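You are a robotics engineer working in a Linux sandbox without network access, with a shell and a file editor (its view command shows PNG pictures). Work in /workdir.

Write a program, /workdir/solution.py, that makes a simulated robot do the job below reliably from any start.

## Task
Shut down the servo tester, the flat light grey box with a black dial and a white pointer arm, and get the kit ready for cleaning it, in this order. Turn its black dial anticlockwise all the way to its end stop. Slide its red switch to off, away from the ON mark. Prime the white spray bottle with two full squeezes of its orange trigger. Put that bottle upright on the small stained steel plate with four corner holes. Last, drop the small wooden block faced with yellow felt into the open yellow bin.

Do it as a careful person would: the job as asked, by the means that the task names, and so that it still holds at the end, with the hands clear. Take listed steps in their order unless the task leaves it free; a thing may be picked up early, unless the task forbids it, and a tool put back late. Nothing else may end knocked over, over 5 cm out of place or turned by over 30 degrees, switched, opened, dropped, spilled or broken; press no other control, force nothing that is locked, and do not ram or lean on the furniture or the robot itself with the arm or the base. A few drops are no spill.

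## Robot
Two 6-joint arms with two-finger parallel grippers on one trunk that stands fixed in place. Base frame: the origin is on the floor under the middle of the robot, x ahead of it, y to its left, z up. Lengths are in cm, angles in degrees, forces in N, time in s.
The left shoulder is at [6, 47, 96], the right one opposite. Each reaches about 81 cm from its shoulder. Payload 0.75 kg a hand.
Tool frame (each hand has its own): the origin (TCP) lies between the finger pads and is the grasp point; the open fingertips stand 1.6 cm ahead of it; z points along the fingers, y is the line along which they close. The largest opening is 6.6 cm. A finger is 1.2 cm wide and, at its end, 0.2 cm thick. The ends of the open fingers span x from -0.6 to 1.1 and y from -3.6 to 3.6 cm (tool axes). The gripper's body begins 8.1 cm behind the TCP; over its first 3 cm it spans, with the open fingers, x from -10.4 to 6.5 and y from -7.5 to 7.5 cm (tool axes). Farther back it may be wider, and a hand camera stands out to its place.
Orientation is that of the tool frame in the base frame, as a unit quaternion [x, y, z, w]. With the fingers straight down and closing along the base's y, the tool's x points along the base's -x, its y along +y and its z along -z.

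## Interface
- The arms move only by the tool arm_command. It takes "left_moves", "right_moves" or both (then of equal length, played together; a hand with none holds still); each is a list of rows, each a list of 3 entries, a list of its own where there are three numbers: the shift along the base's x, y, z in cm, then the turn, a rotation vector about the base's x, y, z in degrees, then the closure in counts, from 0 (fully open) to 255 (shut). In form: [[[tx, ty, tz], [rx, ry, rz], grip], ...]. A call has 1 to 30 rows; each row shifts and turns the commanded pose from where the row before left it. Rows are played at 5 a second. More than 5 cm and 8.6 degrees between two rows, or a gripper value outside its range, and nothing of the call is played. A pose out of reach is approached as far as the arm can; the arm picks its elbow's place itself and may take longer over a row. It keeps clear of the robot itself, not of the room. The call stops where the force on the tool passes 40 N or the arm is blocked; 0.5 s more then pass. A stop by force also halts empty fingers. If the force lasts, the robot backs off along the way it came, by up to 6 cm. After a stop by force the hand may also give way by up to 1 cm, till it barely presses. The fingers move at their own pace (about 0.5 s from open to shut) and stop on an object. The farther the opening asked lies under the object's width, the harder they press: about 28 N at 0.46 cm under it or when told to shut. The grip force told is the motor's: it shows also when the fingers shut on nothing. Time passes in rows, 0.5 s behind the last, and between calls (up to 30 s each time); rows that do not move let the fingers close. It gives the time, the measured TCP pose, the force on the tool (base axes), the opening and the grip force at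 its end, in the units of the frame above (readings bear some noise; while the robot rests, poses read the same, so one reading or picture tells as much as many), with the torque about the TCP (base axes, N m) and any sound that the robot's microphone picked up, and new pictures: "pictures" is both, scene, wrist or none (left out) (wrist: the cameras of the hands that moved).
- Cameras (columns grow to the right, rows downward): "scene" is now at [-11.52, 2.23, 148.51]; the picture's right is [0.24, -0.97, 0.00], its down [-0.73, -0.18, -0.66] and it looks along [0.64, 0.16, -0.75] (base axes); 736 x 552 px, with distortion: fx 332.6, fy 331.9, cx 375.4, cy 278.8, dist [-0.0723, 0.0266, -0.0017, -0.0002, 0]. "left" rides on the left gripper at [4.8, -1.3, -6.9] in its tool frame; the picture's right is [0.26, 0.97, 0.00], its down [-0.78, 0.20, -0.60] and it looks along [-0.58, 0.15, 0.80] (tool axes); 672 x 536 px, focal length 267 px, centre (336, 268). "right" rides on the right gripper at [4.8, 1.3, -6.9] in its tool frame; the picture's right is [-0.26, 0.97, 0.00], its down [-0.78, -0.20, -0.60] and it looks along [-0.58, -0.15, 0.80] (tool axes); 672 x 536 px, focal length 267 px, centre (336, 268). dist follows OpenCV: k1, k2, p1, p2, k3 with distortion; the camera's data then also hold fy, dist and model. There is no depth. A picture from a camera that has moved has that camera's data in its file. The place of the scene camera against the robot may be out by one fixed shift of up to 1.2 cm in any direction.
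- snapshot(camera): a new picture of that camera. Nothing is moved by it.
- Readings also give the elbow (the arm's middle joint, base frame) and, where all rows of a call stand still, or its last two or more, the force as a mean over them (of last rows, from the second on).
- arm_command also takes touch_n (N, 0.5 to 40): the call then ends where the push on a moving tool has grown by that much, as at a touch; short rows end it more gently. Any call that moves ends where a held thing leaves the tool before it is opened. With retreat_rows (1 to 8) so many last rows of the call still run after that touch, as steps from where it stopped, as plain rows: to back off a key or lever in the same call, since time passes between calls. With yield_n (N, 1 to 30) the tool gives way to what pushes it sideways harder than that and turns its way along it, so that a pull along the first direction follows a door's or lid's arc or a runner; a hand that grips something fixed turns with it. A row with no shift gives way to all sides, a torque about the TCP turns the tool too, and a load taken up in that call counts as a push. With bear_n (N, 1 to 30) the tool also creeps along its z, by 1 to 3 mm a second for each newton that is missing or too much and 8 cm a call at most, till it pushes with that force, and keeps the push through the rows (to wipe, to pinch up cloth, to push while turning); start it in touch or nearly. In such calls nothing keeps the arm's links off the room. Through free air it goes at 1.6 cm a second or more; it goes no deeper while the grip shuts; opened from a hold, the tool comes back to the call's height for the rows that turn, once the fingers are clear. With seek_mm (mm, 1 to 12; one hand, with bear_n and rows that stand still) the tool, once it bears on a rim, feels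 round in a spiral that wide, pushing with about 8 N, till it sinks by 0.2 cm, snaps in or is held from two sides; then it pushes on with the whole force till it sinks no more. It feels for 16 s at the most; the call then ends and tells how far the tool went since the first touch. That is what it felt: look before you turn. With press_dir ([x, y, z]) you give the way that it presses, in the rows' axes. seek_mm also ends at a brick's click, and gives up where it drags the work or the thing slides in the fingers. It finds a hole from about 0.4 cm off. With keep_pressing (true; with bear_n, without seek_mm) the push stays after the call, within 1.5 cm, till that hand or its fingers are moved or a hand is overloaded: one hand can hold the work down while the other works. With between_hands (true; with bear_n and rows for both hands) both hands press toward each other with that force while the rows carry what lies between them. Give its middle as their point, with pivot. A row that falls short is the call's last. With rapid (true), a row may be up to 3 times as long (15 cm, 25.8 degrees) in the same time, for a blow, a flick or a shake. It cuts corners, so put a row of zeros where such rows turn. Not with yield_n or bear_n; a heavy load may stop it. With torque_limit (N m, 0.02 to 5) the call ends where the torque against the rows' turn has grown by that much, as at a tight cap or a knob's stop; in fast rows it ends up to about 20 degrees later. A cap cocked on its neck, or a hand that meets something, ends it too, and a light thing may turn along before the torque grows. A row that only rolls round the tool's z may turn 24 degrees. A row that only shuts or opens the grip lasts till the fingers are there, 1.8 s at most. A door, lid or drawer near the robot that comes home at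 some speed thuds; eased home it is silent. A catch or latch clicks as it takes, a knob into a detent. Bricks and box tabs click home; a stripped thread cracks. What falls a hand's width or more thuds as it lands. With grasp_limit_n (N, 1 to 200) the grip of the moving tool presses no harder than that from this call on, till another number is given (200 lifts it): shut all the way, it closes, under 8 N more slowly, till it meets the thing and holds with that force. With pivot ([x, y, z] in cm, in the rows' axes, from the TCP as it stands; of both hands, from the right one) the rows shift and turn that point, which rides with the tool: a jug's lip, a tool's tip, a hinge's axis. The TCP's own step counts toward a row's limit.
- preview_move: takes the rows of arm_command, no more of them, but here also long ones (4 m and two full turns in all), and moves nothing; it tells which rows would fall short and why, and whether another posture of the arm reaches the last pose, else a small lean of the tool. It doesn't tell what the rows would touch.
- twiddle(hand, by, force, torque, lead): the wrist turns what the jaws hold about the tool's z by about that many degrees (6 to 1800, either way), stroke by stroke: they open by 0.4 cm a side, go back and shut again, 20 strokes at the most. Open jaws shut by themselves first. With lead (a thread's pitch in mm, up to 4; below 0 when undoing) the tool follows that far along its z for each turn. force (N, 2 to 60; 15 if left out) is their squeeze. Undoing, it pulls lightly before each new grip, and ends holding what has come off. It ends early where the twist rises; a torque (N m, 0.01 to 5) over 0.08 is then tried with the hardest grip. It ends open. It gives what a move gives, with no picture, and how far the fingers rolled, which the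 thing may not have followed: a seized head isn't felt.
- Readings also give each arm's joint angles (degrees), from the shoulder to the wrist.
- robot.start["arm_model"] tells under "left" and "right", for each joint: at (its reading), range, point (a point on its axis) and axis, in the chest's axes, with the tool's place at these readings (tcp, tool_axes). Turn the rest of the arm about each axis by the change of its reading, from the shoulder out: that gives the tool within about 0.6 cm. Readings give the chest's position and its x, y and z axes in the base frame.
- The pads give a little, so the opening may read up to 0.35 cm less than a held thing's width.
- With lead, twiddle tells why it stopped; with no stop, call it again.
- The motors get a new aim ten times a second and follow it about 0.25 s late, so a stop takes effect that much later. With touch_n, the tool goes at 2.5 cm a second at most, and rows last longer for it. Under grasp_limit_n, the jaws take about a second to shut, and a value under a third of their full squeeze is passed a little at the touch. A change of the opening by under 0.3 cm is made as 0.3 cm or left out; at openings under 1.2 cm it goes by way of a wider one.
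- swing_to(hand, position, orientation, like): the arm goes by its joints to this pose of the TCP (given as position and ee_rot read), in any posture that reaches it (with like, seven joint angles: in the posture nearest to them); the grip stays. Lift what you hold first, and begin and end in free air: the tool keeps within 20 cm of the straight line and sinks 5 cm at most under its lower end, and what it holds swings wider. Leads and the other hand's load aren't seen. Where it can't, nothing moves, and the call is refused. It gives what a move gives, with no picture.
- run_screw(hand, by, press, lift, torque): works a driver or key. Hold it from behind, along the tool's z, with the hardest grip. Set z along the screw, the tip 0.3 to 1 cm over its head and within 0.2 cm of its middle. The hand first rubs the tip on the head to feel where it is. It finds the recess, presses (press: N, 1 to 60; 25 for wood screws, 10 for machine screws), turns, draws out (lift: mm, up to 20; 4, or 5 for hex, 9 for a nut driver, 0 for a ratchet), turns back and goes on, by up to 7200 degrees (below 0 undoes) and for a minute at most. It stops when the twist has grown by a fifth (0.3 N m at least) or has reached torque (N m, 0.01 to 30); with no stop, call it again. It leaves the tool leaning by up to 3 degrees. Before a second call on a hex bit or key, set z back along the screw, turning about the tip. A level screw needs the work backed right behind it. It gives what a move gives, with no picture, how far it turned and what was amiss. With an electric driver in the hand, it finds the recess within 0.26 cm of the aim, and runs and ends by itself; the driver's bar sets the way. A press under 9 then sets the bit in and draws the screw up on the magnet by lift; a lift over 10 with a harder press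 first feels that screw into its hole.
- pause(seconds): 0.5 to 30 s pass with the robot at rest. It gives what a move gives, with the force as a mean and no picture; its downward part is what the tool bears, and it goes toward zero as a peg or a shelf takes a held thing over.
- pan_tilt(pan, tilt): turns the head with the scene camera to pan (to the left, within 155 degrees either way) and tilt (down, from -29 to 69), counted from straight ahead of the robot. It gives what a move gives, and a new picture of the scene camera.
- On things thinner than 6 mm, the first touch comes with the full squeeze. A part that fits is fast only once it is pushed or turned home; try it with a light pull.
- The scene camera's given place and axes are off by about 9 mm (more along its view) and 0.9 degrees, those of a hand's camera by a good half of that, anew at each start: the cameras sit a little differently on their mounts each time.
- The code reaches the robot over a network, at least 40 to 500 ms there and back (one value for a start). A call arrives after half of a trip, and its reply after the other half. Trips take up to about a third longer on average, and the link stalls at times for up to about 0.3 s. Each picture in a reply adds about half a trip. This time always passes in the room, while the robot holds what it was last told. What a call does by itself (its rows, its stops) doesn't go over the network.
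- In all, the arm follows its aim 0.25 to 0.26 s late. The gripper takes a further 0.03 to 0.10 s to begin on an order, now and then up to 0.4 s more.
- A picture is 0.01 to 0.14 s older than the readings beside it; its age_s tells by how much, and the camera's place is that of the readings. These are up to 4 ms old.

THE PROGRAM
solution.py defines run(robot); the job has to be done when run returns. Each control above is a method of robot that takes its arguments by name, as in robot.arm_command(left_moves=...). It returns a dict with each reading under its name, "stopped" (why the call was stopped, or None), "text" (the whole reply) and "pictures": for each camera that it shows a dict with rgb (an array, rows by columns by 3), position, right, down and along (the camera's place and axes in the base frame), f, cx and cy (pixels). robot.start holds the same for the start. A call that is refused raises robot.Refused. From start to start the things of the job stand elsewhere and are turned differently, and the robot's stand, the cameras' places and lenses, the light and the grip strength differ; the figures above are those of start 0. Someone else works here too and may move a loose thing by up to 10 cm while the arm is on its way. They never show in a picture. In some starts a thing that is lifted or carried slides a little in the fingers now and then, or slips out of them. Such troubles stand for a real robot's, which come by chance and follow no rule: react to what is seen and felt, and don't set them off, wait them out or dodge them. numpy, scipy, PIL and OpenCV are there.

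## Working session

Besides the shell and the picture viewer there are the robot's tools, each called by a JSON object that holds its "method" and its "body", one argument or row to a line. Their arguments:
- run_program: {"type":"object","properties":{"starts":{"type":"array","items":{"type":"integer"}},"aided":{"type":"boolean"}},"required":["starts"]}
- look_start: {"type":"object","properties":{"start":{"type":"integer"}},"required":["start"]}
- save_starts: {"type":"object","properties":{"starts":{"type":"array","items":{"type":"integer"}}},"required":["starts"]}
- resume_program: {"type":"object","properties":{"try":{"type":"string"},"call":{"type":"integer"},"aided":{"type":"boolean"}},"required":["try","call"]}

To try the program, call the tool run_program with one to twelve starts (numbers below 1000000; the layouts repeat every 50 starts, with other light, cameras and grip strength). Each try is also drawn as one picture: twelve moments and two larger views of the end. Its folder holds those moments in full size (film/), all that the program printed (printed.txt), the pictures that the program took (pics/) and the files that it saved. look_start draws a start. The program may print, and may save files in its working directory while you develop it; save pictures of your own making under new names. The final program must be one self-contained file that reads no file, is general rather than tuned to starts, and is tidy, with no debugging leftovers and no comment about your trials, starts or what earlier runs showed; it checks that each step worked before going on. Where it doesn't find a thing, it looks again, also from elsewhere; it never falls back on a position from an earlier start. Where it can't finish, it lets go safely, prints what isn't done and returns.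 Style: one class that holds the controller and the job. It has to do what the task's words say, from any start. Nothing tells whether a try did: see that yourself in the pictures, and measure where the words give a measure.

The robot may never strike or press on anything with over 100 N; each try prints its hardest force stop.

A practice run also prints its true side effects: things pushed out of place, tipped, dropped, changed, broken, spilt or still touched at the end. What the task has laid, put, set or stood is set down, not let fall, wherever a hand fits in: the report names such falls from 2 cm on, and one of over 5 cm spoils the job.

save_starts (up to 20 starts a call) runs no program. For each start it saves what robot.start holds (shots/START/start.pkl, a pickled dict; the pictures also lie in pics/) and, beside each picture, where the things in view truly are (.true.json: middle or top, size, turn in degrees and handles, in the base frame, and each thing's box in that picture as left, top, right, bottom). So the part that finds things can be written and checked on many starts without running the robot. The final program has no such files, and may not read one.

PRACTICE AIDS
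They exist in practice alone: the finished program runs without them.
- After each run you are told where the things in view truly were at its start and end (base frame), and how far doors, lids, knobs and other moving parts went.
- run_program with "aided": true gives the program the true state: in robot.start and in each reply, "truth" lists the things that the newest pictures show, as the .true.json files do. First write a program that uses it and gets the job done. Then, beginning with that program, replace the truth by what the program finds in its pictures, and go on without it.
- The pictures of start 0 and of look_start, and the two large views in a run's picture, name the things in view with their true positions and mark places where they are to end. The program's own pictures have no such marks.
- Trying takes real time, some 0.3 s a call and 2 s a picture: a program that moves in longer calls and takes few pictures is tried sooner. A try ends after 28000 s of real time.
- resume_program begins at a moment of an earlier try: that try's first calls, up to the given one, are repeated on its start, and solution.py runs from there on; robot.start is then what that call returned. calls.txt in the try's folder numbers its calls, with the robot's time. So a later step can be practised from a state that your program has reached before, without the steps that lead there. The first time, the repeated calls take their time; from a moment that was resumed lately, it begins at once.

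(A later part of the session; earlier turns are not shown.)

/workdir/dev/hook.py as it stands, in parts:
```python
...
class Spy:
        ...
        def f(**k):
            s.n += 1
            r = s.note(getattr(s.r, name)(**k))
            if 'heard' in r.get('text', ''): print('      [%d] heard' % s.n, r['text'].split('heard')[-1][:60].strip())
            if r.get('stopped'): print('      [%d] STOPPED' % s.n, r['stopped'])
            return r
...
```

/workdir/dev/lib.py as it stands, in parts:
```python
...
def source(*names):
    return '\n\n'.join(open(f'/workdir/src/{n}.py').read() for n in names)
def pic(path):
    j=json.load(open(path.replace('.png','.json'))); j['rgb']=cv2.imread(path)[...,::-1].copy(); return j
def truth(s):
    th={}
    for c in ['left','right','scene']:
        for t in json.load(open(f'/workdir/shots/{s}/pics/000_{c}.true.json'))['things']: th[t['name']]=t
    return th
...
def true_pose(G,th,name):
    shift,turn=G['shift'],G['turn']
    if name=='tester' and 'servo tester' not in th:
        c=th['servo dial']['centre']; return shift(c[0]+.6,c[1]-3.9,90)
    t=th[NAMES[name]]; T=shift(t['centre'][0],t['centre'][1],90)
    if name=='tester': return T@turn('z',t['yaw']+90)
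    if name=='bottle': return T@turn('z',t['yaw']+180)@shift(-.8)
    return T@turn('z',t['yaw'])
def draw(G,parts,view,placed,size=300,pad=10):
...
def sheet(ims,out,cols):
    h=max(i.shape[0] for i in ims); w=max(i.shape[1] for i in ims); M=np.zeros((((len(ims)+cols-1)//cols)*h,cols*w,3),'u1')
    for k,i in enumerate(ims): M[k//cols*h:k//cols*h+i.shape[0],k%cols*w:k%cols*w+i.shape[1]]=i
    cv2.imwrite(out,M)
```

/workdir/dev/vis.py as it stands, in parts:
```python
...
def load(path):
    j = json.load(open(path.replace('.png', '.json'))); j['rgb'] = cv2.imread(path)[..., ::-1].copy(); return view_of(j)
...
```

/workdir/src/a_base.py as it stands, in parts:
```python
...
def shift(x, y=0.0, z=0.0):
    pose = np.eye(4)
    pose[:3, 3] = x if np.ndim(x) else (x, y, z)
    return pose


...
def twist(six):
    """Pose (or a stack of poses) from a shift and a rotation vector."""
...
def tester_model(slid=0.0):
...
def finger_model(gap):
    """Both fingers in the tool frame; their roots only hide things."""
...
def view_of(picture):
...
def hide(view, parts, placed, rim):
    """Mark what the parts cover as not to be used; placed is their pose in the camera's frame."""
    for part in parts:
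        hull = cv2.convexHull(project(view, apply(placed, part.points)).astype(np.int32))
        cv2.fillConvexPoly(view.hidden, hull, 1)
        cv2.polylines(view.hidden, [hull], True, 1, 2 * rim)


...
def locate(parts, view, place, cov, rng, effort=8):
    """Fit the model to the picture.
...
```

View /workdir/m.png

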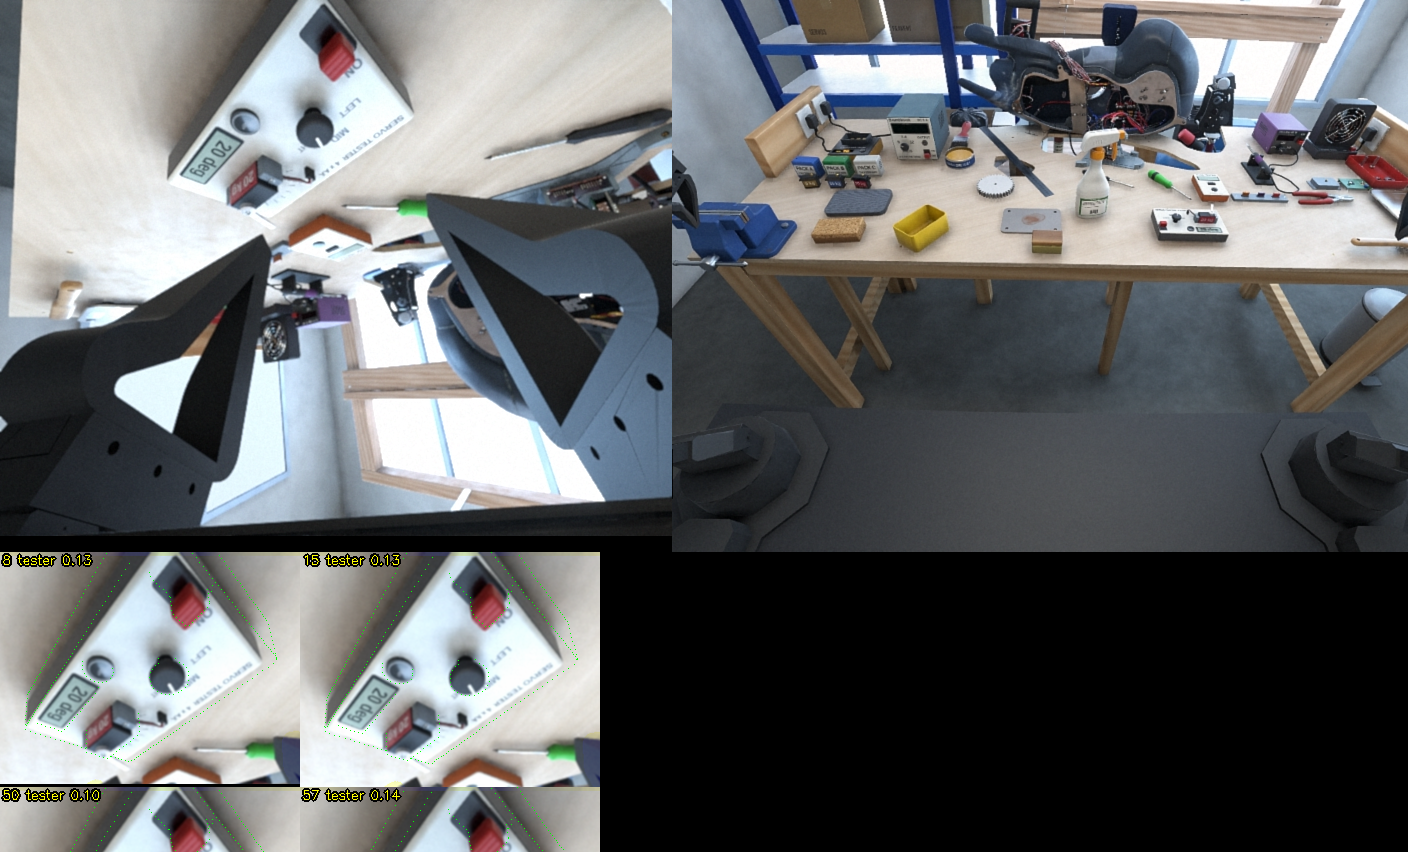

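```bash
cd /workdir; ls shots | tr '\n' ' '; python3 - <<'EOF'
import sys; sys.path.insert(0,'dev')
import lib,pickle,json,numpy as np
for s in range(30):
    th=lib.truth(s); st=pickle.load(open(f'shots/{s}/start.pkl','rb'))
    sc=st['pictures']['scene']
    print(s,[ (n[:6],th[n].get('size'),th[n]['centre'][2]) for n in ('servo tester','flux remover bottle','steel plate') if n in th], 'cam',np.round(sc['position'],1),round(sc['f']), 'chest',st['chest position'], round(st['pictures']['right']['f']))
EOF
```

```text
0 1 10 11 12 13 14 15 16 17 18 19 2 20 21 22 23 24 25 26 27 28 29 3 4 5 6 7 8 9 0 [('servo ', [17.0, 10.0, 5.4], 92.7), ('flux r', [9.9, 5.2, 22.5], 101.2), ('steel ', [14.7, 9.7, 0.5], 90.2)] cam [-11.5   2.2 148.5] 333 chest [-0.0, -0.01, 95.99] 267
1 [('servo ', [17.0, 10.0, 5.4], 92.7), ('flux r', [9.9, 5.2, 22.5], 101.2), ('steel ', [14.7, 9.7, 0.5], 90.2)] cam [-10.7  -0.6 149.3] 333 chest [-0.01, -0.0, 96.0] 267
2 [('servo ', [17.0, 10.0, 5.4], 92.7), ('flux r', [9.9, 5.2, 22.5], 101.2), ('steel ', [14.7, 9.7, 0.5], 90.2)] cam [ -9.6  -1.  151.7] 369 chest [-0.01, -0.01, 96.0] 267
3 [('servo ', [17.0, 10.0, 5.4], 92.7), ('flux r', [9.9, 5.2, 22.5], 101.2), ('steel ', [14.7, 9.7, 0.5], 90.2)] cam [-10.3   1.4 150.2] 393 chest [0.01, 0.02, 96.01] 267
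4 [('servo ', [17.0, 10.0, 5.4], 92.7), ('flux r', [9.9, 5.2, 22.5], 101.2), ('steel ', [14.7, 9.7, 0.5], 90.2)] cam [-11.   -0.4 149. ] 387 chest [-0.02, -0.01, 95.98] 267
5 [('flux r', [9.9, 5.2, 22.5], 101.2), ('steel ', [14.7, 9.7, 0.5], 90.2)] cam [ -9.9   1.6 151.2] 328 chest [-0.02, -0.01, 96.0] 267
6 [('flux r', [9.9, 5.2, 22.5], 101.2), ('steel ', [14.7, 9.7, 0.5], 90.2)] cam [-10.1   1.  150.6] 381 chest [0.01, -0.01, 96.0] 267
7 [('servo ', [17.0, 10.0, 5.4], 92.7), ('flux r', [9.9, 5.2, 22.5], 101.2), ('steel ', [14.7, 9.7, 0.5], 90.2)] cam [-10.2   1.  150.4] 342 chest [-0.02, -0.01, 96.0] 267
8 [('servo ', [17.0, 10.0, 5.4], 92.7), ('flux r', [9.9, 5.2, 22.5], 101.2), ('steel ', [14.7, 9.7, 0.5], 90.2)] cam [-11.2   1.1 148.7] 400 chest [0.01, -0.01, 95.99] 267
9 [('flux r', [9.9, 5.2, 22.5], 101.2), ('steel ', [14.7, 9.7, 0.5], 90.2)] cam [-10.5  -0.4 149.6] 406 chest [0.01, -0.01, 96.0] 267
10 [('flux r', [9.9, 5.2, 22.5], 101.2), ('steel ', [14.7, 9.7, 0.5], 90.2)] cam [-11.5   2.3 148.6] 307 chest [-0.03, 0.01, 96.01] 267
11 [('servo ', [17.0, 10.0, 5.4], 92.7), ('flux r', [9.9, 5.2, 22.5], 101.2), ('steel ', [14.7, 9.7, 0.5], 90.2)] cam [-10.1   1.  150.6] 353 chest [0.0, 0.01, 96.0] 267
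12 [('servo ', [17.0, 10.0, 5.4], 92.7), ('flux r', [9.9, 5.2, 22.5], 101.2), ('steel ', [14.7, 9.7, 0.5], 90.2)] cam [-10.4  -1.1 150. ] 368 chest [-0.02, -0.0, 96.01] 267
13 [('flux r', [9.9, 5.2, 22.5], 101.2), ('steel ', [14.7, 9.7, 0.5], 90.2)] cam [-10.5   2.1 150. ] 383 chest [-0.0, 0.01, 95.99] 267
14 [('servo ', [17.0, 10.0, 5.4], 92.7), ('flux r', [9.9, 5.2, 22.5], 101.2), ('steel ', [14.7, 9.7, 0.5], 90.2)] cam [-10.8  -1.5 149.3] 382 chest [-0.01, -0.01, 96.01] 267
15 [('servo ', [17.0, 10.0, 5.4], 92.7), ('flux r', [9.9, 5.2, 22.5], 101.2), ('steel ', [14.7, 9.7, 0.5], 90.2)] cam [-10.1  -0.5 150.4] 408 chest [-0.01, -0.01, 96.01] 267
16 [('servo ', [17.0, 10.0, 5.4], 92.7), ('flux r', [9.9, 5.2, 22.5], 101.2), ('steel ', [14.7, 9.7, 0.5], 90.2)] cam [-10.    1.8 150.8] 402 chest [0.01, 0.01, 96.0] 267
17 [('flux r', [9.9, 5.2, 22.5], 101.2), ('steel ', [14.7, 9.7, 0.5], 90.2)] cam [-10.9   1.2 149.1] 305 chest [-0.0, 0.01, 96.0] 267
18 [('servo ', [17.0, 10.0, 5.4], 92.7), ('flux r', [9.9, 5.2, 22.5], 101.2), ('steel ', [14.7, 9.7, 0.5], 90.2)] cam [-10.2  -0.6 150.4] 389 chest [0.01, -0.0, 96.0] 267
19 [('servo ', [17.0, 10.0, 5.4], 92.7), ('flux r', [9.9, 5.2, 22.5], 101.2), ('steel ', [14.7, 9.7, 0.5], 90.2)] cam [-10.1   0.1 150.5] 302 chest [-0.01, -0.0, 96.02] 267
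20 [('servo ', [17.0, 10.0, 5.4], 92.7), ('flux r', [9.9, 5.2, 22.5], 101.2), ('steel ', [14.7, 9.7, 0.5], 90.2)] cam [-12.2   1.8 147.6] 304 chest [0.01, -0.01, 95.99] 267
21 [('servo ', [17.0, 10.0, 5.4], 92.7), ('flux r', [9.9, 5.2, 22.5], 101.2), ('steel ', [14.7, 9.7, 0.5], 90.2)] cam [-11.    0.3 148.9] 372 chest [-0.01, -0.0, 96.0] 267
22 [('flux r', [9.9, 5.2, 22.5], 101.2), ('steel ', [14.7, 9.7, 0.5], 90.2)] cam [-10.3   0.6 150. ] 346 chest [-0.01, 0.01, 96.01] 267
23 [('servo ', [17.0, 10.0, 5.4], 92.7), ('flux r', [9.9, 5.2, 22.5], 101.2), ('steel ', [14.7, 9.7, 0.5], 90.2)] cam [-10.7  -1.  149.4] 338 chest [-0.01, -0.01, 96.01] 267
24 [('flux r', [9.9, 5.2, 22.5], 101.2), ('steel ', [14.7, 9.7, 0.5], 90.2)] cam [-10.2   0.2 150.2] 376 chest [0.0, -0.01, 96.01] 267
25 [('servo ', [17.0, 10.0, 5.4], 92.7), ('flux r', [9.9, 5.2, 22.5], 101.2), ('steel ', [14.7, 9.7, 0.5], 90.2)] cam [-11.4  -1.3 148.4] 312 chest [-0.0, -0.01, 96.01] 267
26 [('servo ', [17.0, 10.0, 5.4], 92.7), ('flux r', [9.9, 5.2, 22.5], 101.2), ('steel ', [14.7, 9.7, 0.5], 90.2)] cam [-10.2   2.  150.6] 354 chest [0.01, 0.01, 95.99] 267
27 [('servo ', [17.0, 10.0, 5.4], 92.7), ('flux r', [9.9, 5.2, 22.5], 101.2), ('steel ', [14.7, 9.7, 0.5], 90.2)] cam [-11.4   0.4 148.4] 353 chest [-0.01, 0.01, 96.0] 267
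28 [('flux r', [9.9, 5.2, 22.5], 101.2), ('steel ', [14.7, 9.7, 0.5], 90.2)] cam [ -9.9   1.1 150.9] 308 chest [0.0, 0.0, 95.99] 267
29 [('servo ', [17.0, 10.0, 5.4], 92.7), ('flux r', [9.9, 5.2, 22.5], 101.2), ('steel ', [14.7, 9.7, 0.5], 90.2)] cam [ -9.6  -0.8 151.9] 395 chest [0.01, 0.01, 96.01] 267
```

```bash
cd /workdir; cat > dev/t_first.py <<'EOF'
import sys; sys.path.insert(0,'/workdir/dev')
from lib import *
exec(source('a_base','b_arm','c_job').split('class Job')[0])
G=globals()
rng=np.random.default_rng(0)
run='runs/012_start24/pics/'
st=pickle.load(open('shots/24/start.pkl','rb'))
pose=shift(np.array(st['right_position'])); pose[:3,:3]=Rotation.from_quat(st['right_ee_rot']).as_matrix()
given=inv(pose)@view_of(st['pictures']['right']).pose
view=view_of(pic(run+'009_right.png')); hp=view.pose@inv(given)
fit=locate(finger_model(6.6),view,lambda s:inv(given@twist(s)),np.diag([.4,.4,.4,.5,.5,.5])**2,rng,16); print('mount',fit.score,fit.state)
mount=given@twist(fit.state); hide(view,finger_model(6.6),inv(mount),7)
T=true_pose(G,truth(24),'tester'); print(T[:3,3],hp[:3,3])
ims=[]
for off,sd,eff in (((0,0),[.5,.5,.2,.3,.3,2,.2,.2,.2,2.5,2.5,2.5],12),((0,0),[.5,.5,.2,.3,.3,2,.5,.5,.5,4,4,4],24),((3.7,-1),[2,2,.2,.3,.3,7,.2,.2,.2,2.5,2.5,2.5],12),((3.7,-1),[2,2,.2,.3,.3,7,.2,.2,.2,2.5,2.5,2.5],48)):
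    P=shift(*off)@T
    place=lambda s: inv(hp@twist(s[...,6:])@mount)@P@twist(s[...,:6])
    t=time.time(); f=locate(tester_model(),view,place,np.diag(np.square(sd)),rng,eff); print(round(time.time()-t,2),f.score,f.state)
    ims.append(draw(G,tester_model(),view,place(f.state),350,20))
sheet(ims,'m.png',4)
EOF
rm -f m.png; OMP_NUM_THREADS=1 python3 dev/t_first.py
```

```text
mount 0.7084713900464183 [-0.19 -0.2   0.77  0.04 -0.31  0.35]
[ 63. -35.  90.] [ 59.65 -28.53 104.2 ]
0.17 0.09484896447973258 [ 0.16 -0.29  0.03  0.01  0.01  0.13  0.05  0.03 -0.   -0.56  1.52  0.64]
0.37 0.09701738033633003 [ 0.07 -0.12  0.    0.01  0.   -0.09  0.11  0.07 -0.05 -0.46  1.24 -0.11]
0.16 0.13401291543204544 [-3.39  0.05 -0.04 -0.01 -0.01 -3.01 -0.05  0.02 -0.02 -0.87 -1.21 -0.66]
0.65 0.13610711452705243 [-3.35  0.01 -0.04 -0.   -0.01 -2.64 -0.05  0.02 -0.02 -0.67 -1.4  -0.74]
```

View /workdir/m.png

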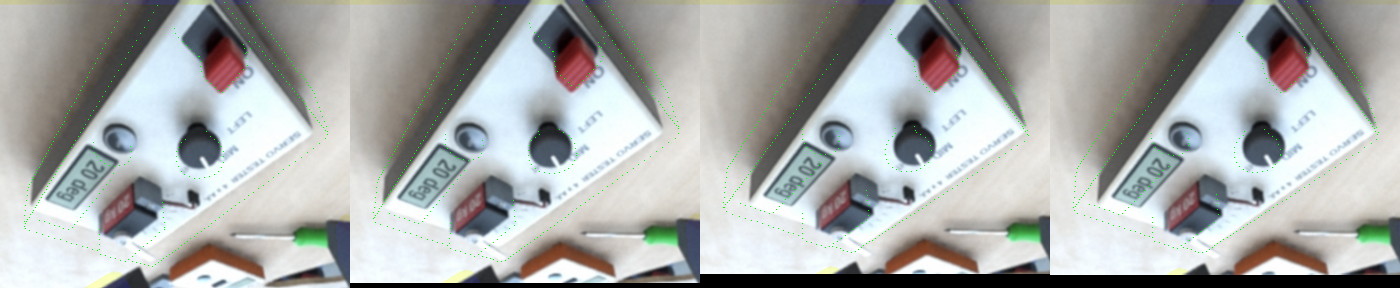

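```bash
cd /workdir; cat runs/012_start24/pics/009_right.json; echo; cat runs/012_start2/pics/010_right.json; echo; cat > dev/t_mount.py <<'EOF'
import sys; sys.path.insert(0,'/workdir/dev')
from lib import *
exec(source('a_base','b_arm','c_job').split('class Job')[0])
G=globals()
rng=np.random.default_rng(0)
for s in range(30):
  st=pickle.load(open(f'shots/{s}/start.pkl','rb')); out=[]
  for h in ('right','left'):
    pose=shift(np.array(st[h+'_position'])); pose[:3,:3]=Rotation.from_quat(st[h+'_ee_rot']).as_matrix()
    view=view_of(st['pictures'][h]); given=inv(pose)@view.pose
    fit=locate(finger_model(6.6),view,lambda s:inv(given@twist(s)),np.diag([.4,.4,.4,.5,.5,.5])**2,rng,16)
    out.append(f"{given[:3,3].round(1)} f{view.focus[0]:.0f} {fit.score:.2f} {fit.state.round(1)}")
  print(s,*out)
EOF
OMP_NUM_THREADS=1 python3 dev/t_mount.py
```

```text
{"position": [53.61, -23.33, 107.04], "right": [0.6793, 0.7227, 0.1278], "down": [0.1548, -0.3114, 0.9375], "along": [0.7173, -0.6171, -0.3235], "f": 267.1, "cx": 336.0, "cy": 268.0, "age_s": 0.023}
{"position": [37.49, -39.04, 107.78], "right": [0.2383, 0.9596, 0.1497], "down": [0.2772, -0.2149, 0.9364], "along": [0.9308, -0.1816, -0.3172], "f": 267.1, "cx": 336.0, "cy": 268.0, "age_s": 0.114}
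0 [ 4.8  1.3 -6.8] f267 0.95 [-0.4  0.1 -0.3  0.  -0.1  0.1] [ 4.9 -1.3 -6.9] f267 0.94 [-0.6  0.1 -0.2 -0.  -0.1 -0.1]
1 [ 4.8  1.2 -6.9] f267 0.89 [ 0.2 -0.1 -0.4  0.5 -0.1  0.5] [ 4.6 -1.3 -6.8] f267 0.91 [-0.1  0.1  1.3 -0.1 -0.1 -0.1]
2 [ 4.8  1.3 -6.9] f267 0.88 [-0.1  0.1  0.1  0.4  0.1  0.3] [ 4.7 -1.3 -6.9] f267 0.74 [-0.1 -0.2 -0.9  0.4 -0.1 -0.3]
3 [ 4.8  1.3 -6.9] f267 0.96 [-0.3  0.2 -0.2  0.  -0.1  0.2] [ 4.9 -1.4 -6.9] f267 0.93 [-0.1  0.1  0.2  0.1 -0.1  0.4]
4 [ 4.7  1.3 -6.9] f267 0.90 [ 0.1 -0.2 -0.8  0.2  0.  -0.1] [ 4.8 -1.1 -6.9] f267 0.94 [-0.1 -0.   0.7 -0.1  0.1 -0.1]
5 [ 4.8  1.2 -6.9] f267 0.76 [ 0.5  0.1 -0.5  0.1  0.2 -0.1] [ 4.7 -1.1 -6.8] f267 0.66 [ 0.   0.1 -0.6  0.1  0.  -0.1]
6 [ 4.8  1.2 -6.9] f267 0.83 [ 0.2  0.4  0.3 -0.1  0.3 -0.3] [ 4.6 -1.2 -6.9] f267 0.83 [-0.   0.   0.2  0.2  0.2 -0.1]
7 [ 4.8  1.2 -6.8] f267 0.92 [ 0.6  0.5 -1.3 -0.1  0.2 -0.1] [ 4.6 -1.2 -6.8] f267 0.94 [ 0.2 -0.5 -0.9  0.1  0.1  0.2]
8 [ 4.8  1.3 -6.9] f267 0.91 [ 0.3 -0.4 -0.1  0.4  0.1  0.3] [ 4.7 -1.2 -6.9] f267 0.91 [-0.1  0.1  0.1 -0.5 -0.   0.1]
9 [ 4.6  1.2 -6.5] f267 0.73 [ 0.2  0.1 -0.9 -0.2  0.3 -0.9] [ 4.9 -1.3 -6.9] f267 0.82 [-0.1  0.  -0.2 -0.3 -0.1  0. ]
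10 [ 4.8  1.3 -6.9] f267 0.91 [ 0.3 -0.2 -0.3 -0.1  0.   0.1] [ 4.8 -1.4 -6.9] f267 0.71 [-0.3  0.3 -0.1  0.2 -0.1  0.2]
11 [ 4.8  1.3 -6.8] f267 0.94 [ 0.3  0.3 -1.3  0.1 -0.1  1. ] [ 4.8 -1.4 -6.9] f267 0.86 [-0.1  0.4  0.3 -0.3  0.1 -0.1]
12 [ 4.8  1.3 -6.9] f267 0.95 [-0.6  0.3  0.6 -0.1 -0.3 -0.2] [ 4.7 -1.1 -6.8] f267 0.88 [-0.4  0.4 -0.1  0.3 -0.  -0.4]
13 [ 4.8  1.3 -6.9] f267 0.89 [ 0.6 -0.1  0.3 -0.1  0.1  0.2] [ 4.9 -1.4 -6.8] f267 0.62 [-0.5  0.9  0.3 -0.2 -0.2 -0.1]
14 [ 4.8  1.3 -6.9] f267 0.91 [ 0.1 -0.1 -0.3  0.1 -0.1  0.5] [ 4.8 -1.4 -6.9] f267 0.88 [-0.2  0.3  0.1 -0.2 -0.1 -0.3]
15 [ 4.8  1.3 -6.9] f267 0.92 [-0.2  0.3  0.3  0.  -0.1 -0.1] [ 4.9 -1.3 -6.9] f267 0.80 [ 0.1  0.  -0.6  0.1 -0.1  0.5]
16 [ 4.8  1.2 -6.9] f267 0.64 [ 0.2  0.5  0.4  0.  -0.   0.3] [ 4.7 -1.2 -6.9] f267 0.74 [-0.2  0.2 -0.4 -0.2 -0.   0.2]
17 [ 4.8  1.3 -6.9] f267 0.82 [-0.   0.  -0.4 -0.2  0.1 -0.1] [ 4.7 -1.4 -6.8] f267 0.85 [ 0.3  0.  -0.4  0.1 -0.1  0.2]
18 [ 4.8  1.3 -6.9] f267 0.96 [-0.   0.1 -0.8 -0.2 -0.2  0.3] [ 4.7 -1.1 -6.8] f267 0.93 [-0.4 -0.1  0.2  0.1  0.   0.1]
19 [ 4.8  1.2 -6.9] f267 0.83 [0.2 0.4 0.7 0.2 0.  0.2] [ 4.7 -1.3 -6.9] f267 0.87 [ 0.  -0.1 -0.1 -0.1  0.  -0.1]
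20 [ 4.8  1.3 -6.9] f267 0.92 [-0.1 -0.7  0.3  0.4  0.1  0.1] [ 4.8 -1.3 -6.9] f267 0.91 [-0.2 -0.1  0.1  0.1 -0.1  0.2]
21 [ 4.7  1.2 -6.9] f267 0.96 [-0.2  0.2  0.3  0.   0.1  0.2] [ 4.8 -1.1 -6.9] f267 0.91 [-0.2 -0.1 -0.4  0.   0.   0.5]
22 [ 4.8  1.3 -6.8] f267 0.82 [-0.1  0.4 -1.2 -0.  -0.1 -0.1] [ 4.9 -1.3 -6.9] f267 0.85 [ 0.2 -0.6 -0.6  0.1  0.  -0.4]
23 [ 4.8  1.3 -6.9] f267 0.76 [-0.3 -0.2  0.8 -0.2 -0.1  0. ] [ 4.9 -1.4 -6.8] f267 0.64 [ 0.   0.   0.6  0.2 -0.2  0.4]
24 [ 4.8  1.3 -6.8] f267 0.66 [-0.3  0.4 -1.1 -0.1 -0.2  0. ] [ 4.9 -1.3 -6.9] f267 0.80 [-0.2  0.1  0.2 -0.2  0.   0.2]
25 [ 4.8  1.3 -6.8] f267 0.78 [-0.7  0.5 -0.5 -0.  -0.4  0.6] [ 4.6 -1.3 -6.9] f267 0.82 [-0.4 -0.  -1.  -0.3 -0.1  0.4]
26 [ 4.9  1.3 -6.8] f267 0.95 [ 0.1  0.9 -0.5  0.  -0.2  0.8] [ 4.9 -1.4 -6.8] f267 0.93 [ 0.1  0.1  0.2 -0.1  0.  -0.2]
27 [ 4.8  1.3 -6.9] f267 0.92 [ 0.   0.   0.8 -0.2  0.  -0.3] [ 4.7 -1.2 -6.9] f267 0.93 [-0.4 -0.1 -0.3  0.1  0.1 -0. ]
28 [ 4.8  1.3 -6.8] f267 0.91 [ 0.   0.6 -0.5 -0.1 -0.1  0.4] [ 4.8 -1.4 -6.9] f267 0.95 [ 0.5  0.1  0.9  0.2 -0.  -0.2]
29 [ 4.8  1.2 -6.9] f267 0.88 [-0.1 -0.1  0.1  0.  -0.1 -0.2] [ 4.7 -1.3 -6.9] f267 0.79 [ 0.5 -0.3 -0.6 -0.1 -0.   0.5]
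```

```bash
cd /workdir; cat > dev/t_mount2.py <<'EOF'
import sys; sys.path.insert(0,'/workdir/dev')
from lib import *
exec(source('a_base','b_arm','c_job').split('class Job')[0])
G=globals()
rng=np.random.default_rng(0)
st=pickle.load(open('shots/24/start.pkl','rb')); h='right'
pose=shift(np.array(st[h+'_position'])); pose[:3,:3]=Rotation.from_quat(st[h+'_ee_rot']).as_matrix()
given=inv(pose)@view_of(st['pictures'][h]).pose
ims=[]
for p in (st['pictures'][h],pic('runs/012_start24/pics/009_right.png')):
    view=view_of(p)
    for z in (0.8,-1.3):
        g=given@shift(0,0,z)
        fit=locate(finger_model(6.6),view,lambda s:inv(g@twist(s)),np.diag([.4,.4,.2,.5,.5,.5])**2,rng,16)
        print(z,fit.score,fit.state)
        ims.append(draw(G,finger_model(6.6),view,inv(g@twist(fit.state)),700,40))
sheet(ims,'m.png',2)
EOF
rm -f m.png; OMP_NUM_THREADS=1 python3 dev/t_mount2.py
```

```text
0.8 0.6015724502678053 [-0.21 -0.19 -0.06 -0.05 -0.21  0.27]
-1.3 0.6962880632438463 [-0.35  0.44  0.11 -0.03 -0.12  0.04]
0.8 0.7143983903825778 [-0.19 -0.2  -0.02  0.01 -0.33  0.35]
-1.3 0.7248003334025704 [-0.33  0.42  0.14 -0.02 -0.19  0.12]
```

View /workdir/m.png

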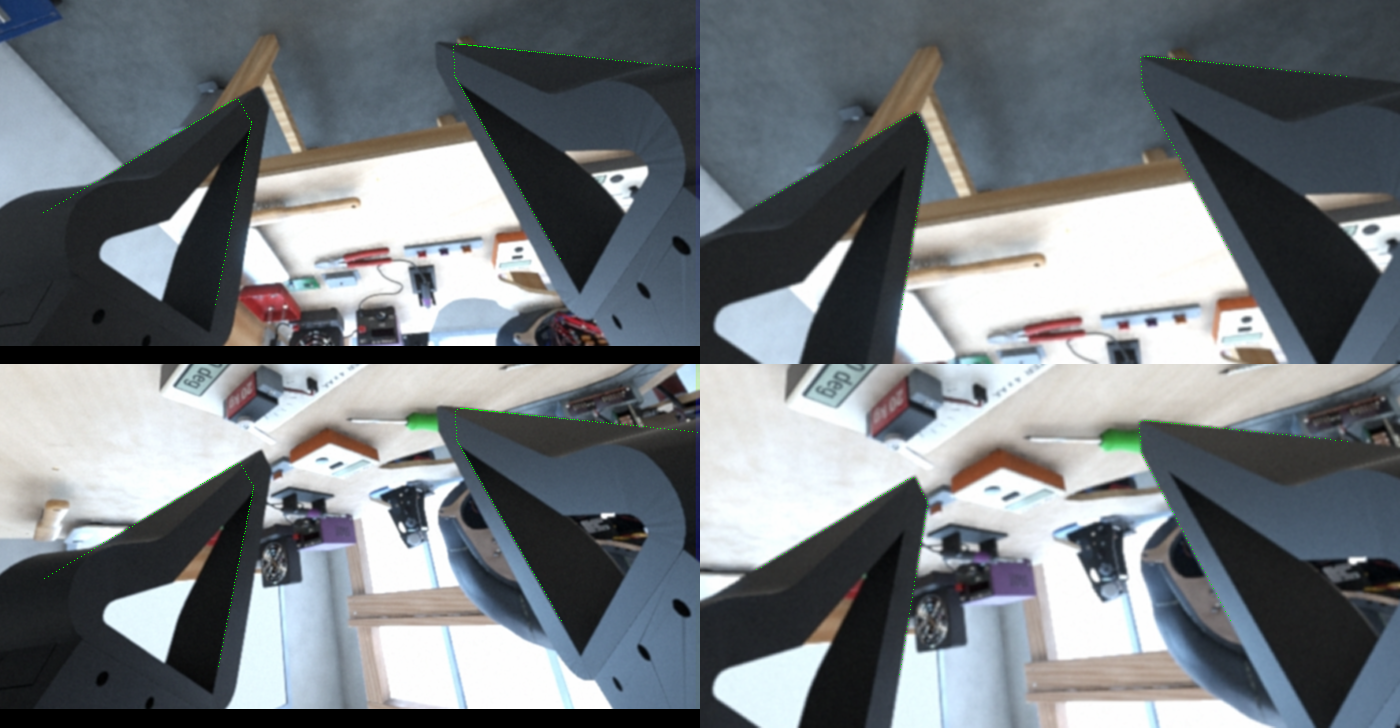

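```bash
cd /workdir; cat > solution.py <<'EOF'
def run(robot):
    z = [0, 0, 0]
    robot.arm_command(left_moves=[[z, z, 255]], right_moves=[[z, z, 255]])
    robot.snapshot(camera='right'); robot.snapshot(camera='left')
    r = robot.arm_command(left_moves=[[z, z, 0]], right_moves=[[z, z, 0]])
    robot.snapshot(camera='right'); robot.snapshot(camera='left')
EOF
```

```text
(no output)
```

{"method": "run_program", "body": {
  "starts": [24,16,23,13,5,9],
  "aided": true
}}

```text
start 24: the program ran to its end; ended at 4 s after 6 calls; force stops 0; side effects: none; picture: runs/015_start24/film.png
truly, at the start (base frame, cm): servo dial middle [62.4, -31.1, 94.3], turned to 80.0 degrees (shut 0.0, open 120.0); servo tester switch middle [60.6, -27.6, 93.8], slid to 1.0 (shut 0.0, open 1.0); flux remover bottle trigger middle [70.0, -14.7, 108.0], turned to -0.0 degrees (shut 0.0, open 20.0); flux remover bottle middle [69.4, -11.7, 101.2], turned 102.0 degrees; steel plate middle [65.4, 4.3, 90.2], turned -90.0 degrees; felt block middle [55.3, 0.3, 91.8], turned 89.0 degrees; parts bin middle [58.8, 30.2, 92.6], turned 146.0 degrees; vice screw bar middle [43.6, 72.0, 94.6], turned to 0.0 degrees (shut 0.0, open 200.0); vice jaw middle [51.1, 72.0, 97.0], slid to 0.0 (shut 0.0, open 8.0); sanding block middle [59.0, 51.0, 91.5], turned -85.0 degrees
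truly, at the end (base frame, cm): servo dial middle [62.4, -31.1, 94.3], turned to 80.0 degrees (shut 0.0, open 120.0); servo tester switch middle [60.6, -27.6, 93.8], slid to 1.0 (shut 0.0, open 1.0); flux remover bottle trigger middle [70.0, -14.7, 108.0], turned to -0.0 degrees (shut 0.0, open 20.0); flux remover bottle middle [69.4, -11.7, 101.2], turned 102.0 degrees; steel plate middle [65.4, 4.3, 90.2], turned -90.0 degrees; felt block middle [55.3, 0.3, 91.8], turned 89.0 degrees; parts bin middle [58.8, 30.2, 92.6], turned 146.0 degrees; vice screw bar middle [43.6, 72.0, 94.6], turned to 0.0 degrees (shut 0.0, open 200.0); vice jaw middle [51.1, 72.0, 97.0], slid to 0.0 (shut 0.0, open 8.0); sanding block middle [59.0, 51.0, 91.5], turned -85.0 degrees
truly, parts that move: servo dial turns from 0 (shut) to 120 (open) degrees: 80 at the start, 80 to 80 on the way, 80 at the end; servo tester switch slides from 0 (shut) to 10 (open) mm: 10 at the start, 10 to 10 on the way, 10 at the end; flux remover bottle trigger turns from 0 (shut) to 20 (open) degrees: -0 at the start, -0 to -0 on the way, -0 at the end; vice screw bar turns from 0 (shut) to 200 (open) degrees: 0 at the start, 0 to 0 on the way, 0 at the end; vice jaw slides from 0 (shut) to 80 (open) mm: 0 at the start, 0 to 0 on the way, 0 at the end

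start 16: the program ran to its end; ended at 5 s after 6 calls; force stops 0; side effects: none; picture: runs/015_start16/film.png
truly, at the start (base frame, cm): servo dial middle [57.4, -26.1, 94.3], turned to 80.0 degrees (shut 0.0, open 120.0); servo tester switch middle [55.6, -22.6, 93.8], slid to 1.0 (shut 0.0, open 1.0); flux remover bottle trigger middle [59.7, -14.5, 108.0], turned to -0.0 degrees (shut 0.0, open 20.0); flux remover bottle middle [56.8, -13.5, 101.2], turned 160.0 degrees; steel plate middle [63.2, 6.8, 90.2], turned 4.0 degrees; felt block middle [48.4, 0.9, 91.8], turned -135.0 degrees; parts bin middle [59.6, 39.7, 92.6], turned -133.0 degrees; sanding block middle [54.0, 56.0, 91.5], turned -85.0 degrees; vice screw bar middle [38.6, 77.0, 94.6], turned to 0.0 degrees (shut 0.0, open 200.0); vice jaw middle [46.1, 77.0, 97.0], slid to 0.0 (shut 0.0, open 8.0); sweep key middle [54.5, -29.2, 93.4], slid to -0.0 (shut 0.0, open 0.2); servo tester middle [58.0, -30.0, 92.7], turned -90.0 degrees; servo horn middle [58.6, -34.8, 95.8], turned to 20.1 degrees (shut -70.0, open 70.0)
truly, at the end (base frame, cm): servo dial middle [57.4, -26.1, 94.3], turned to 80.0 degrees (shut 0.0, open 120.0); servo tester switch middle [55.6, -22.6, 93.8], slid to 1.0 (shut 0.0, open 1.0); flux remover bottle trigger middle [59.7, -14.5, 108.0], turned to -0.0 degrees (shut 0.0, open 20.0); flux remover bottle middle [56.8, -13.5, 101.2], turned 160.0 degrees; steel plate middle [63.2, 6.8, 90.2], turned 4.0 degrees; felt block middle [48.4, 0.9, 91.8], turned -135.0 degrees; parts bin middle [59.6, 39.7, 92.6], turned -133.0 degrees; sanding block middle [54.0, 56.0, 91.5], turned -85.0 degrees; vice screw bar middle [38.6, 77.0, 94.6], turned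 to 0.0 degrees (shut 0.0, open 200.0); vice jaw middle [46.1, 77.0, 97.0], slid to 0.0 (shut 0.0, open 8.0); sweep key middle [54.5, -29.2, 93.4], slid to -0.0 (shut 0.0, open 0.2); servo tester middle [58.0, -30.0, 92.7], turned -90.0 degrees; servo horn middle [58.6, -34.8, 95.8], turned to 20.0 degrees (shut -70.0, open 70.0)
truly, parts that move: servo dial turns from 0 (shut) to 120 (open) degrees: 80 at the start, 80 to 80 on the way, 80 at the end; servo tester switch slides from 0 (shut) to 10 (open) mm: 10 at the start, 10 to 10 on the way, 10 at the end; flux remover bottle trigger turns from 0 (shut) to 20 (open) degrees: -0 at the start, -0 to -0 on the way, -0 at the end; vice screw bar turns from 0 (shut) to 200 (open) degrees: 0 at the start, 0 to 0 on the way, 0 at the end; vice jaw slides from 0 (shut) to 80 (open) mm: 0 at the start, 0 to 0 on the way, 0 at the end; sweep key slides from 0 (shut) to 2 (open) mm: -0 at the start, -0 to -0 on the way, -0 at the end; servo horn turns from -70 (shut) to 70 (open) degrees: 20.1 at the start, 20 to 20.1 on the way, 20 at the end

start 23: the program ran to its end; ended at 4 s after 6 calls; force stops 0; side effects: none; picture: runs/015_start23/film.png
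truly, at the start (base frame, cm): servo dial middle [62.4, -31.1, 94.3], turned to 80.0 degrees (shut 0.0, open 120.0); servo tester switch middle [60.6, -27.6, 93.8], slid to 1.0 (shut 0.0, open 1.0); flux remover bottle trigger middle [61.8, -10.0, 108.0], turned to -0.0 degrees (shut 0.0, open 20.0); flux remover bottle middle [64.5, -11.5, 101.2], turned -29.0 degrees; steel plate middle [67.0, 7.0, 90.2], turned -90.0 degrees; felt block middle [52.8, 13.4, 91.8], turned -178.0 degrees; parts bin middle [61.4, 34.1, 92.6], turned 62.0 degrees; vice screw bar middle [43.6, 72.0, 94.6], turned to 0.0 degrees (shut 0.0, open 200.0); vice jaw middle [51.1, 72.0, 97.0], slid to 0.0 (shut 0.0, open 8.0); sanding block middle [59.0, 51.0, 91.5], turned -85.0 degrees; sweep key middle [59.5, -34.2, 93.4], slid to -0.0 (shut 0.0, open 0.2); servo tester middle [63.0, -35.0, 92.7], turned -90.0 degrees; servo horn middle [63.6, -39.8, 95.8], turned to 20.1 degrees (shut -70.0, open 70.0)
truly, at the end (base frame, cm): servo dial middle [62.4, -31.1, 94.3], turned to 80.0 degrees (shut 0.0, open 120.0); servo tester switch middle [60.6, -27.6, 93.8], slid to 1.0 (shut 0.0, open 1.0); flux remover bottle trigger middle [61.8, -10.0, 108.0], turned to -0.0 degrees (shut 0.0, open 20.0); flux remover bottle middle [64.5, -11.5, 101.2], turned -29.0 degrees; steel plate middle [67.0, 7.0, 90.2], turned -90.0 degrees; felt block middle [52.8, 13.4, 91.8], turned -178.0 degrees; parts bin middle [61.4, 34.1, 92.6], turned 62.0 degrees; vice screw bar middle [43.6, 72.0, 94.6], turned to 0.0 degrees (shut 0.0, open 200.0); vice jaw middle [51.1, 72.0, 97.0], slid to 0.0 (shut 0.0, open 8.0); sanding block middle [59.0, 51.0, 91.5], turned -85.0 degrees; sweep key middle [59.5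, -34.2, 93.4], slid to -0.0 (shut 0.0, open 0.2); servo tester middle [63.0, -35.0, 92.7], turned -90.0 degrees; servo horn middle [63.6, -39.8, 95.8], turned to 20.0 degrees (shut -70.0, open 70.0)
truly, parts that move: servo dial turns from 0 (shut) to 120 (open) degrees: 80 at the start, 80 to 80 on the way, 80 at the end; servo tester switch slides from 0 (shut) to 10 (open) mm: 10 at the start, 10 to 10 on the way, 10 at the end; flux remover bottle trigger turns from 0 (shut) to 20 (open) degrees: -0 at the start, -0 to -0 on the way, -0 at the end; vice screw bar turns from 0 (shut) to 200 (open) degrees: 0 at the start, 0 to 0 on the way, 0 at the end; vice jaw slides from 0 (shut) to 80 (open) mm: 0 at the start, 0 to 0 on the way, 0 at the end; sweep key slides from 0 (shut) to 2 (open) mm: -0 at the start, -0 to -0 on the way, -0 at the end; servo horn turns from -70 (shut) to 70 (open) degrees: 20.1 at the start, 20 to 20.1 on the way, 20 at the end

start 13: the program ran to its end; ended at 5 s after 6 calls; force stops 0; side effects: none; picture: runs/015_start13/film.png
truly, at the start (base frame, cm): servo dial middle [57.4, -21.1, 94.3], turned to 80.0 degrees (shut 0.0, open 120.0); servo tester switch middle [55.6, -17.6, 93.8], slid to 1.0 (shut 0.0, open 1.0); flux remover bottle trigger middle [54.7, -1.1, 108.0], turned to -0.0 degrees (shut 0.0, open 20.0); flux remover bottle middle [53.4, -3.8, 101.2], turned -116.0 degrees; steel plate middle [62.0, 17.0, 90.2], turned -90.0 degrees; felt block middle [51.7, 9.9, 91.8], turned -178.0 degrees; parts bin middle [61.4, 39.7, 92.6], turned 35.0 degrees; wire brush middle [51.5, -77.0, 92.0], turned -88.0 degrees
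truly, at the end (base frame, cm): servo dial middle [57.4, -21.1, 94.3], turned to 80.0 degrees (shut 0.0, open 120.0); servo tester switch middle [55.6, -17.6, 93.8], slid to 1.0 (shut 0.0, open 1.0); flux remover bottle trigger middle [54.7, -1.1, 108.0], turned to -0.0 degrees (shut 0.0, open 20.0); flux remover bottle middle [53.4, -3.8, 101.2], turned -116.0 degrees; steel plate middle [62.0, 17.0, 90.2], turned -90.0 degrees; felt block middle [51.7, 9.9, 91.8], turned -178.0 degrees; parts bin middle [61.4, 39.7, 92.6], turned 35.0 degrees; wire brush middle [51.5, -77.0, 92.0], turned -88.0 degrees
truly, parts that move: servo dial turns from 0 (shut) to 120 (open) degrees: 80 at the start, 80 to 80 on the way, 80 at the end; servo tester switch slides from 0 (shut) to 10 (open) mm: 10 at the start, 10 to 10 on the way, 10 at the end; flux remover bottle trigger turns from 0 (shut) to 20 (open) degrees: -0 at the start, -0 to -0 on the way, -0 at the end

start 5: the program ran to its end; ended at 3 s after 6 calls; force stops 0; side effects: none; picture: runs/015_start5/film.png
truly, at the start (base frame, cm): servo dial middle [62.4, -26.1, 94.3], turned to 80.0 degrees (shut 0.0, open 120.0); servo tester switch middle [60.6, -22.6, 93.8], slid to 1.0 (shut 0.0, open 1.0); flux remover bottle trigger middle [62.6, -17.5, 108.0], turned to -0.0 degrees (shut 0.0, open 20.0); flux remover bottle middle [62.2, -14.4, 101.2], turned 97.0 degrees; steel plate middle [67.0, 12.0, 90.2], turned -90.0 degrees; felt block middle [56.6, 1.4, 91.8], turned 55.0 degrees; parts bin middle [64.1, 32.5, 92.6], turned -56.0 degrees; sanding block middle [59.0, 56.0, 91.5], turned -85.0 degrees; vice screw bar middle [43.6, 77.0, 94.6], turned to 0.0 degrees (shut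 0.0, open 200.0); vice jaw middle [51.1, 77.0, 97.0], slid to 0.0 (shut 0.0, open 8.0); wire brush middle [56.5, -82.0, 92.0], turned -88.0 degrees
truly, at the end (base frame, cm): servo dial middle [62.4, -26.1, 94.3], turned to 80.0 degrees (shut 0.0, open 120.0); servo tester switch middle [60.6, -22.6, 93.8], slid to 1.0 (shut 0.0, open 1.0); flux remover bottle trigger middle [62.6, -17.5, 108.0], turned to -0.0 degrees (shut 0.0, open 20.0); flux remover bottle middle [62.2, -14.4, 101.2], turned 97.0 degrees; steel plate middle [67.0, 12.0, 90.2], turned -90.0 degrees; felt block middle [56.6, 1.4, 91.8], turned 55.0 degrees; parts bin middle [64.1, 32.5, 92.6], turned -56.0 degrees; sanding block middle [59.0, 56.0, 91.5], turned -85.0 degrees; vice screw bar middle [43.6, 77.0, 94.6], turned to 0.0 degrees (shut 0.0, open 200.0); vice jaw middle [51.1, 77.0, 97.0], slid to 0.0 (shut 0.0, open 8.0); wire brush middle [56.5, -82.0, 92.0], turned -88.0 degrees
truly, parts that move: servo dial turns from 0 (shut) to 120 (open) degrees: 80 at the start, 80 to 80 on the way, 80 at the end; servo tester switch slides from 0 (shut) to 10 (open) mm: 10 at the start, 10 to 10 on the way, 10 at the end; flux remover bottle trigger turns from 0 (shut) to 20 (open) degrees: -0 at the start, -0 to -0 on the way, -0 at the end; vice screw bar turns from 0 (shut) to 200 (open) degrees: 0 at the start, 0 to 0 on the way, 0 at the end; vice jaw slides from 0 (shut) to 80 (open) mm: 0 at the start, 0 to 0 on the way, 0 at the end

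start 9: the program ran to its end; ended at 5 s after 6 calls; force stops 0; side effects: none; picture: runs/015_start9/film.png
truly, at the start (base frame, cm): servo dial middle [57.4, -26.1, 94.3], turned to 80.0 degrees (shut 0.0, open 120.0); servo tester switch middle [55.6, -22.6, 93.8], slid to 1.0 (shut 0.0, open 1.0); flux remover bottle middle [56.2, -6.4, 101.2], turned 173.0 degrees; steel plate middle [59.5, 14.4, 90.2], turned -90.0 degrees; felt block middle [50.7, 20.6, 91.8], turned 96.0 degrees; parts bin middle [55.5, 35.4, 92.6], turned 24.0 degrees; sanding block middle [54.0, 56.0, 91.5], turned -85.0 degrees; vice screw bar middle [38.6, 77.0, 94.6], turned to 0.0 degrees (shut 0.0, open 200.0); vice jaw middle [46.1, 77.0, 97.0], slid to 0.0 (shut 0.0, open 8.0); wire brush middle [51.5, -82.0, 92.0], turned -88.0 degrees
truly, at the end (base frame, cm): servo dial middle [57.4, -26.1, 94.3], turned to 80.0 degrees (shut 0.0, open 120.0); servo tester switch middle [55.6, -22.6, 93.8], slid to 1.0 (shut 0.0, open 1.0); flux remover bottle middle [56.2, -6.4, 101.2], turned 173.0 degrees; steel plate middle [59.5, 14.4, 90.2], turned -90.0 degrees; felt block middle [50.7, 20.6, 91.8], turned 96.0 degrees; parts bin middle [55.5, 35.4, 92.6], turned 24.0 degrees; sanding block middle [54.0, 56.0, 91.5], turned -85.0 degrees; vice screw bar middle [38.6, 77.0, 94.6], turned to 0.0 degrees (shut 0.0, open 200.0); vice jaw middle [46.1, 77.0, 97.0], slid to 0.0 (shut 0.0, open 8.0); wire brush middle [51.5, -82.0, 92.0], turned -88.0 degrees
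truly, parts that move: servo dial turns from 0 (shut) to 120 (open) degrees: 80 at the start, 80 to 80 on the way, 80 at the end; servo tester switch slides from 0 (shut) to 10 (open) mm: 10 at the start, 10 to 10 on the way, 10 at the end; vice screw bar turns from 0 (shut) to 200 (open) degrees: 0 at the start, 0 to 0 on the way, 0 at the end; vice jaw slides from 0 (shut) to 80 (open) mm: 0 at the start, 0 to 0 on the way, 0 at the end
```

```bash
cd /workdir; ls runs/015_start24/pics | grep png | tr '\n' ' '; cat > dev/t_mount3.py <<'EOF'
import sys; sys.path.insert(0,'/workdir/dev')
from lib import *
exec(source('a_base','b_arm','c_job').split('class Job')[0])
G=globals()
rng=np.random.default_rng(0)
ims=[]
def silhouette(opened, shut):
    change = opened.log - shut.log
    change = abs(change - np.median(change, axis=(0, 1))).mean(-1, keepdims=True)
    return Record(**{**vars(opened), 'log': np.repeat(-4 * np.minimum(change, 0.25), 3, -1)})
for s in (24,16,23,13,5,9):
  st=pickle.load(open(f'shots/{s}/start.pkl','rb'))
  for h in ('right','left'):
    pose=shift(np.array(st[h+'_position'])); pose[:3,:3]=Rotation.from_quat(st[h+'_ee_rot']).as_matrix()
    given=inv(pose)@view_of(st['pictures'][h]).pose
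    fs=sorted(glob.glob(f'runs/015_start{s}/pics/*{h}.png'))
    out=[]
    for k in (0,2):
        v=silhouette(view_of(pic(fs[k])),view_of(pic(fs[1])))
        fit=locate(finger_model(6.6),v,lambda s:inv(given@twist(s)),np.diag([.4,.4,.7,.5,.5,.5])**2,rng,24)
        out.append(f'{fit.score:.2f} {fit.state.round(2)}')
    print(s,h,*out)
    v.log=v.log*2+5.5
    ims.append(draw(G,finger_model(6.6),v,inv(given@twist(fit.state)),460,40))
sheet(ims,'m.png',3)
EOF
rm -f m.png; OMP_NUM_THREADS=1 python3 dev/t_mount3.py
```

```text
000_left.png 000_right.png 000_scene.png 002_right.png 003_left.png 005_right.png 006_left.png 24 right 0.67 [-0.27 -0.16  0.75 -0.08 -0.09  0.05] 0.66 [-0.27 -0.15  0.72 -0.07 -0.09  0.04]
24 left 0.68 [-0.21  0.15  0.17 -0.12  0.01  0.2 ] 0.68 [-0.21  0.16  0.17 -0.13  0.01  0.19]
16 right 0.58 [-0.16  0.3   1.27  0.01  0.18 -0.64] 0.57 [-0.16  0.31  1.23  0.01  0.18 -0.63]
16 left 0.62 [-0.22  0.32 -0.51 -0.11 -0.01  0.06] 0.62 [-0.22  0.33 -0.55 -0.14 -0.02  0.04]
23 right 0.67 [-0.3  -0.21  0.78 -0.27 -0.06 -0.03] 0.68 [-0.3  -0.21  0.78 -0.27 -0.05 -0.02]
23 left 0.66 [-0.08  0.01  0.64  0.16 -0.01  0.27] 0.65 [-0.08  0.02  0.6   0.14 -0.02  0.26]
13 right 0.68 [ 0.61 -0.08  0.25 -0.1   0.11  0.17] 0.68 [ 0.61 -0.08  0.25 -0.1   0.11  0.17]
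13 left 0.68 [-0.21  0.71  0.97 -0.22 -0.34  0.48] 0.68 [-0.21  0.71  0.95 -0.24 -0.35  0.47]
5 right 0.65 [ 0.51  0.1  -0.53  0.07  0.13 -0.18] 0.66 [ 0.51  0.11 -0.55  0.06  0.12 -0.17]
5 left 0.64 [-0.01  0.1  -0.69  0.1   0.07 -0.21] 0.63 [-0.01  0.11 -0.74  0.11  0.06 -0.24]
9 right 0.65 [ 0.46  0.28 -1.67 -0.08  0.11 -0.1 ] 0.65 [ 0.46  0.28 -1.67 -0.07  0.11 -0.11]
9 left 0.65 [-0.16  0.07 -0.32 -0.31 -0.03 -0.08] 0.65 [-0.16  0.07 -0.32 -0.33 -0.02 -0.08]
```

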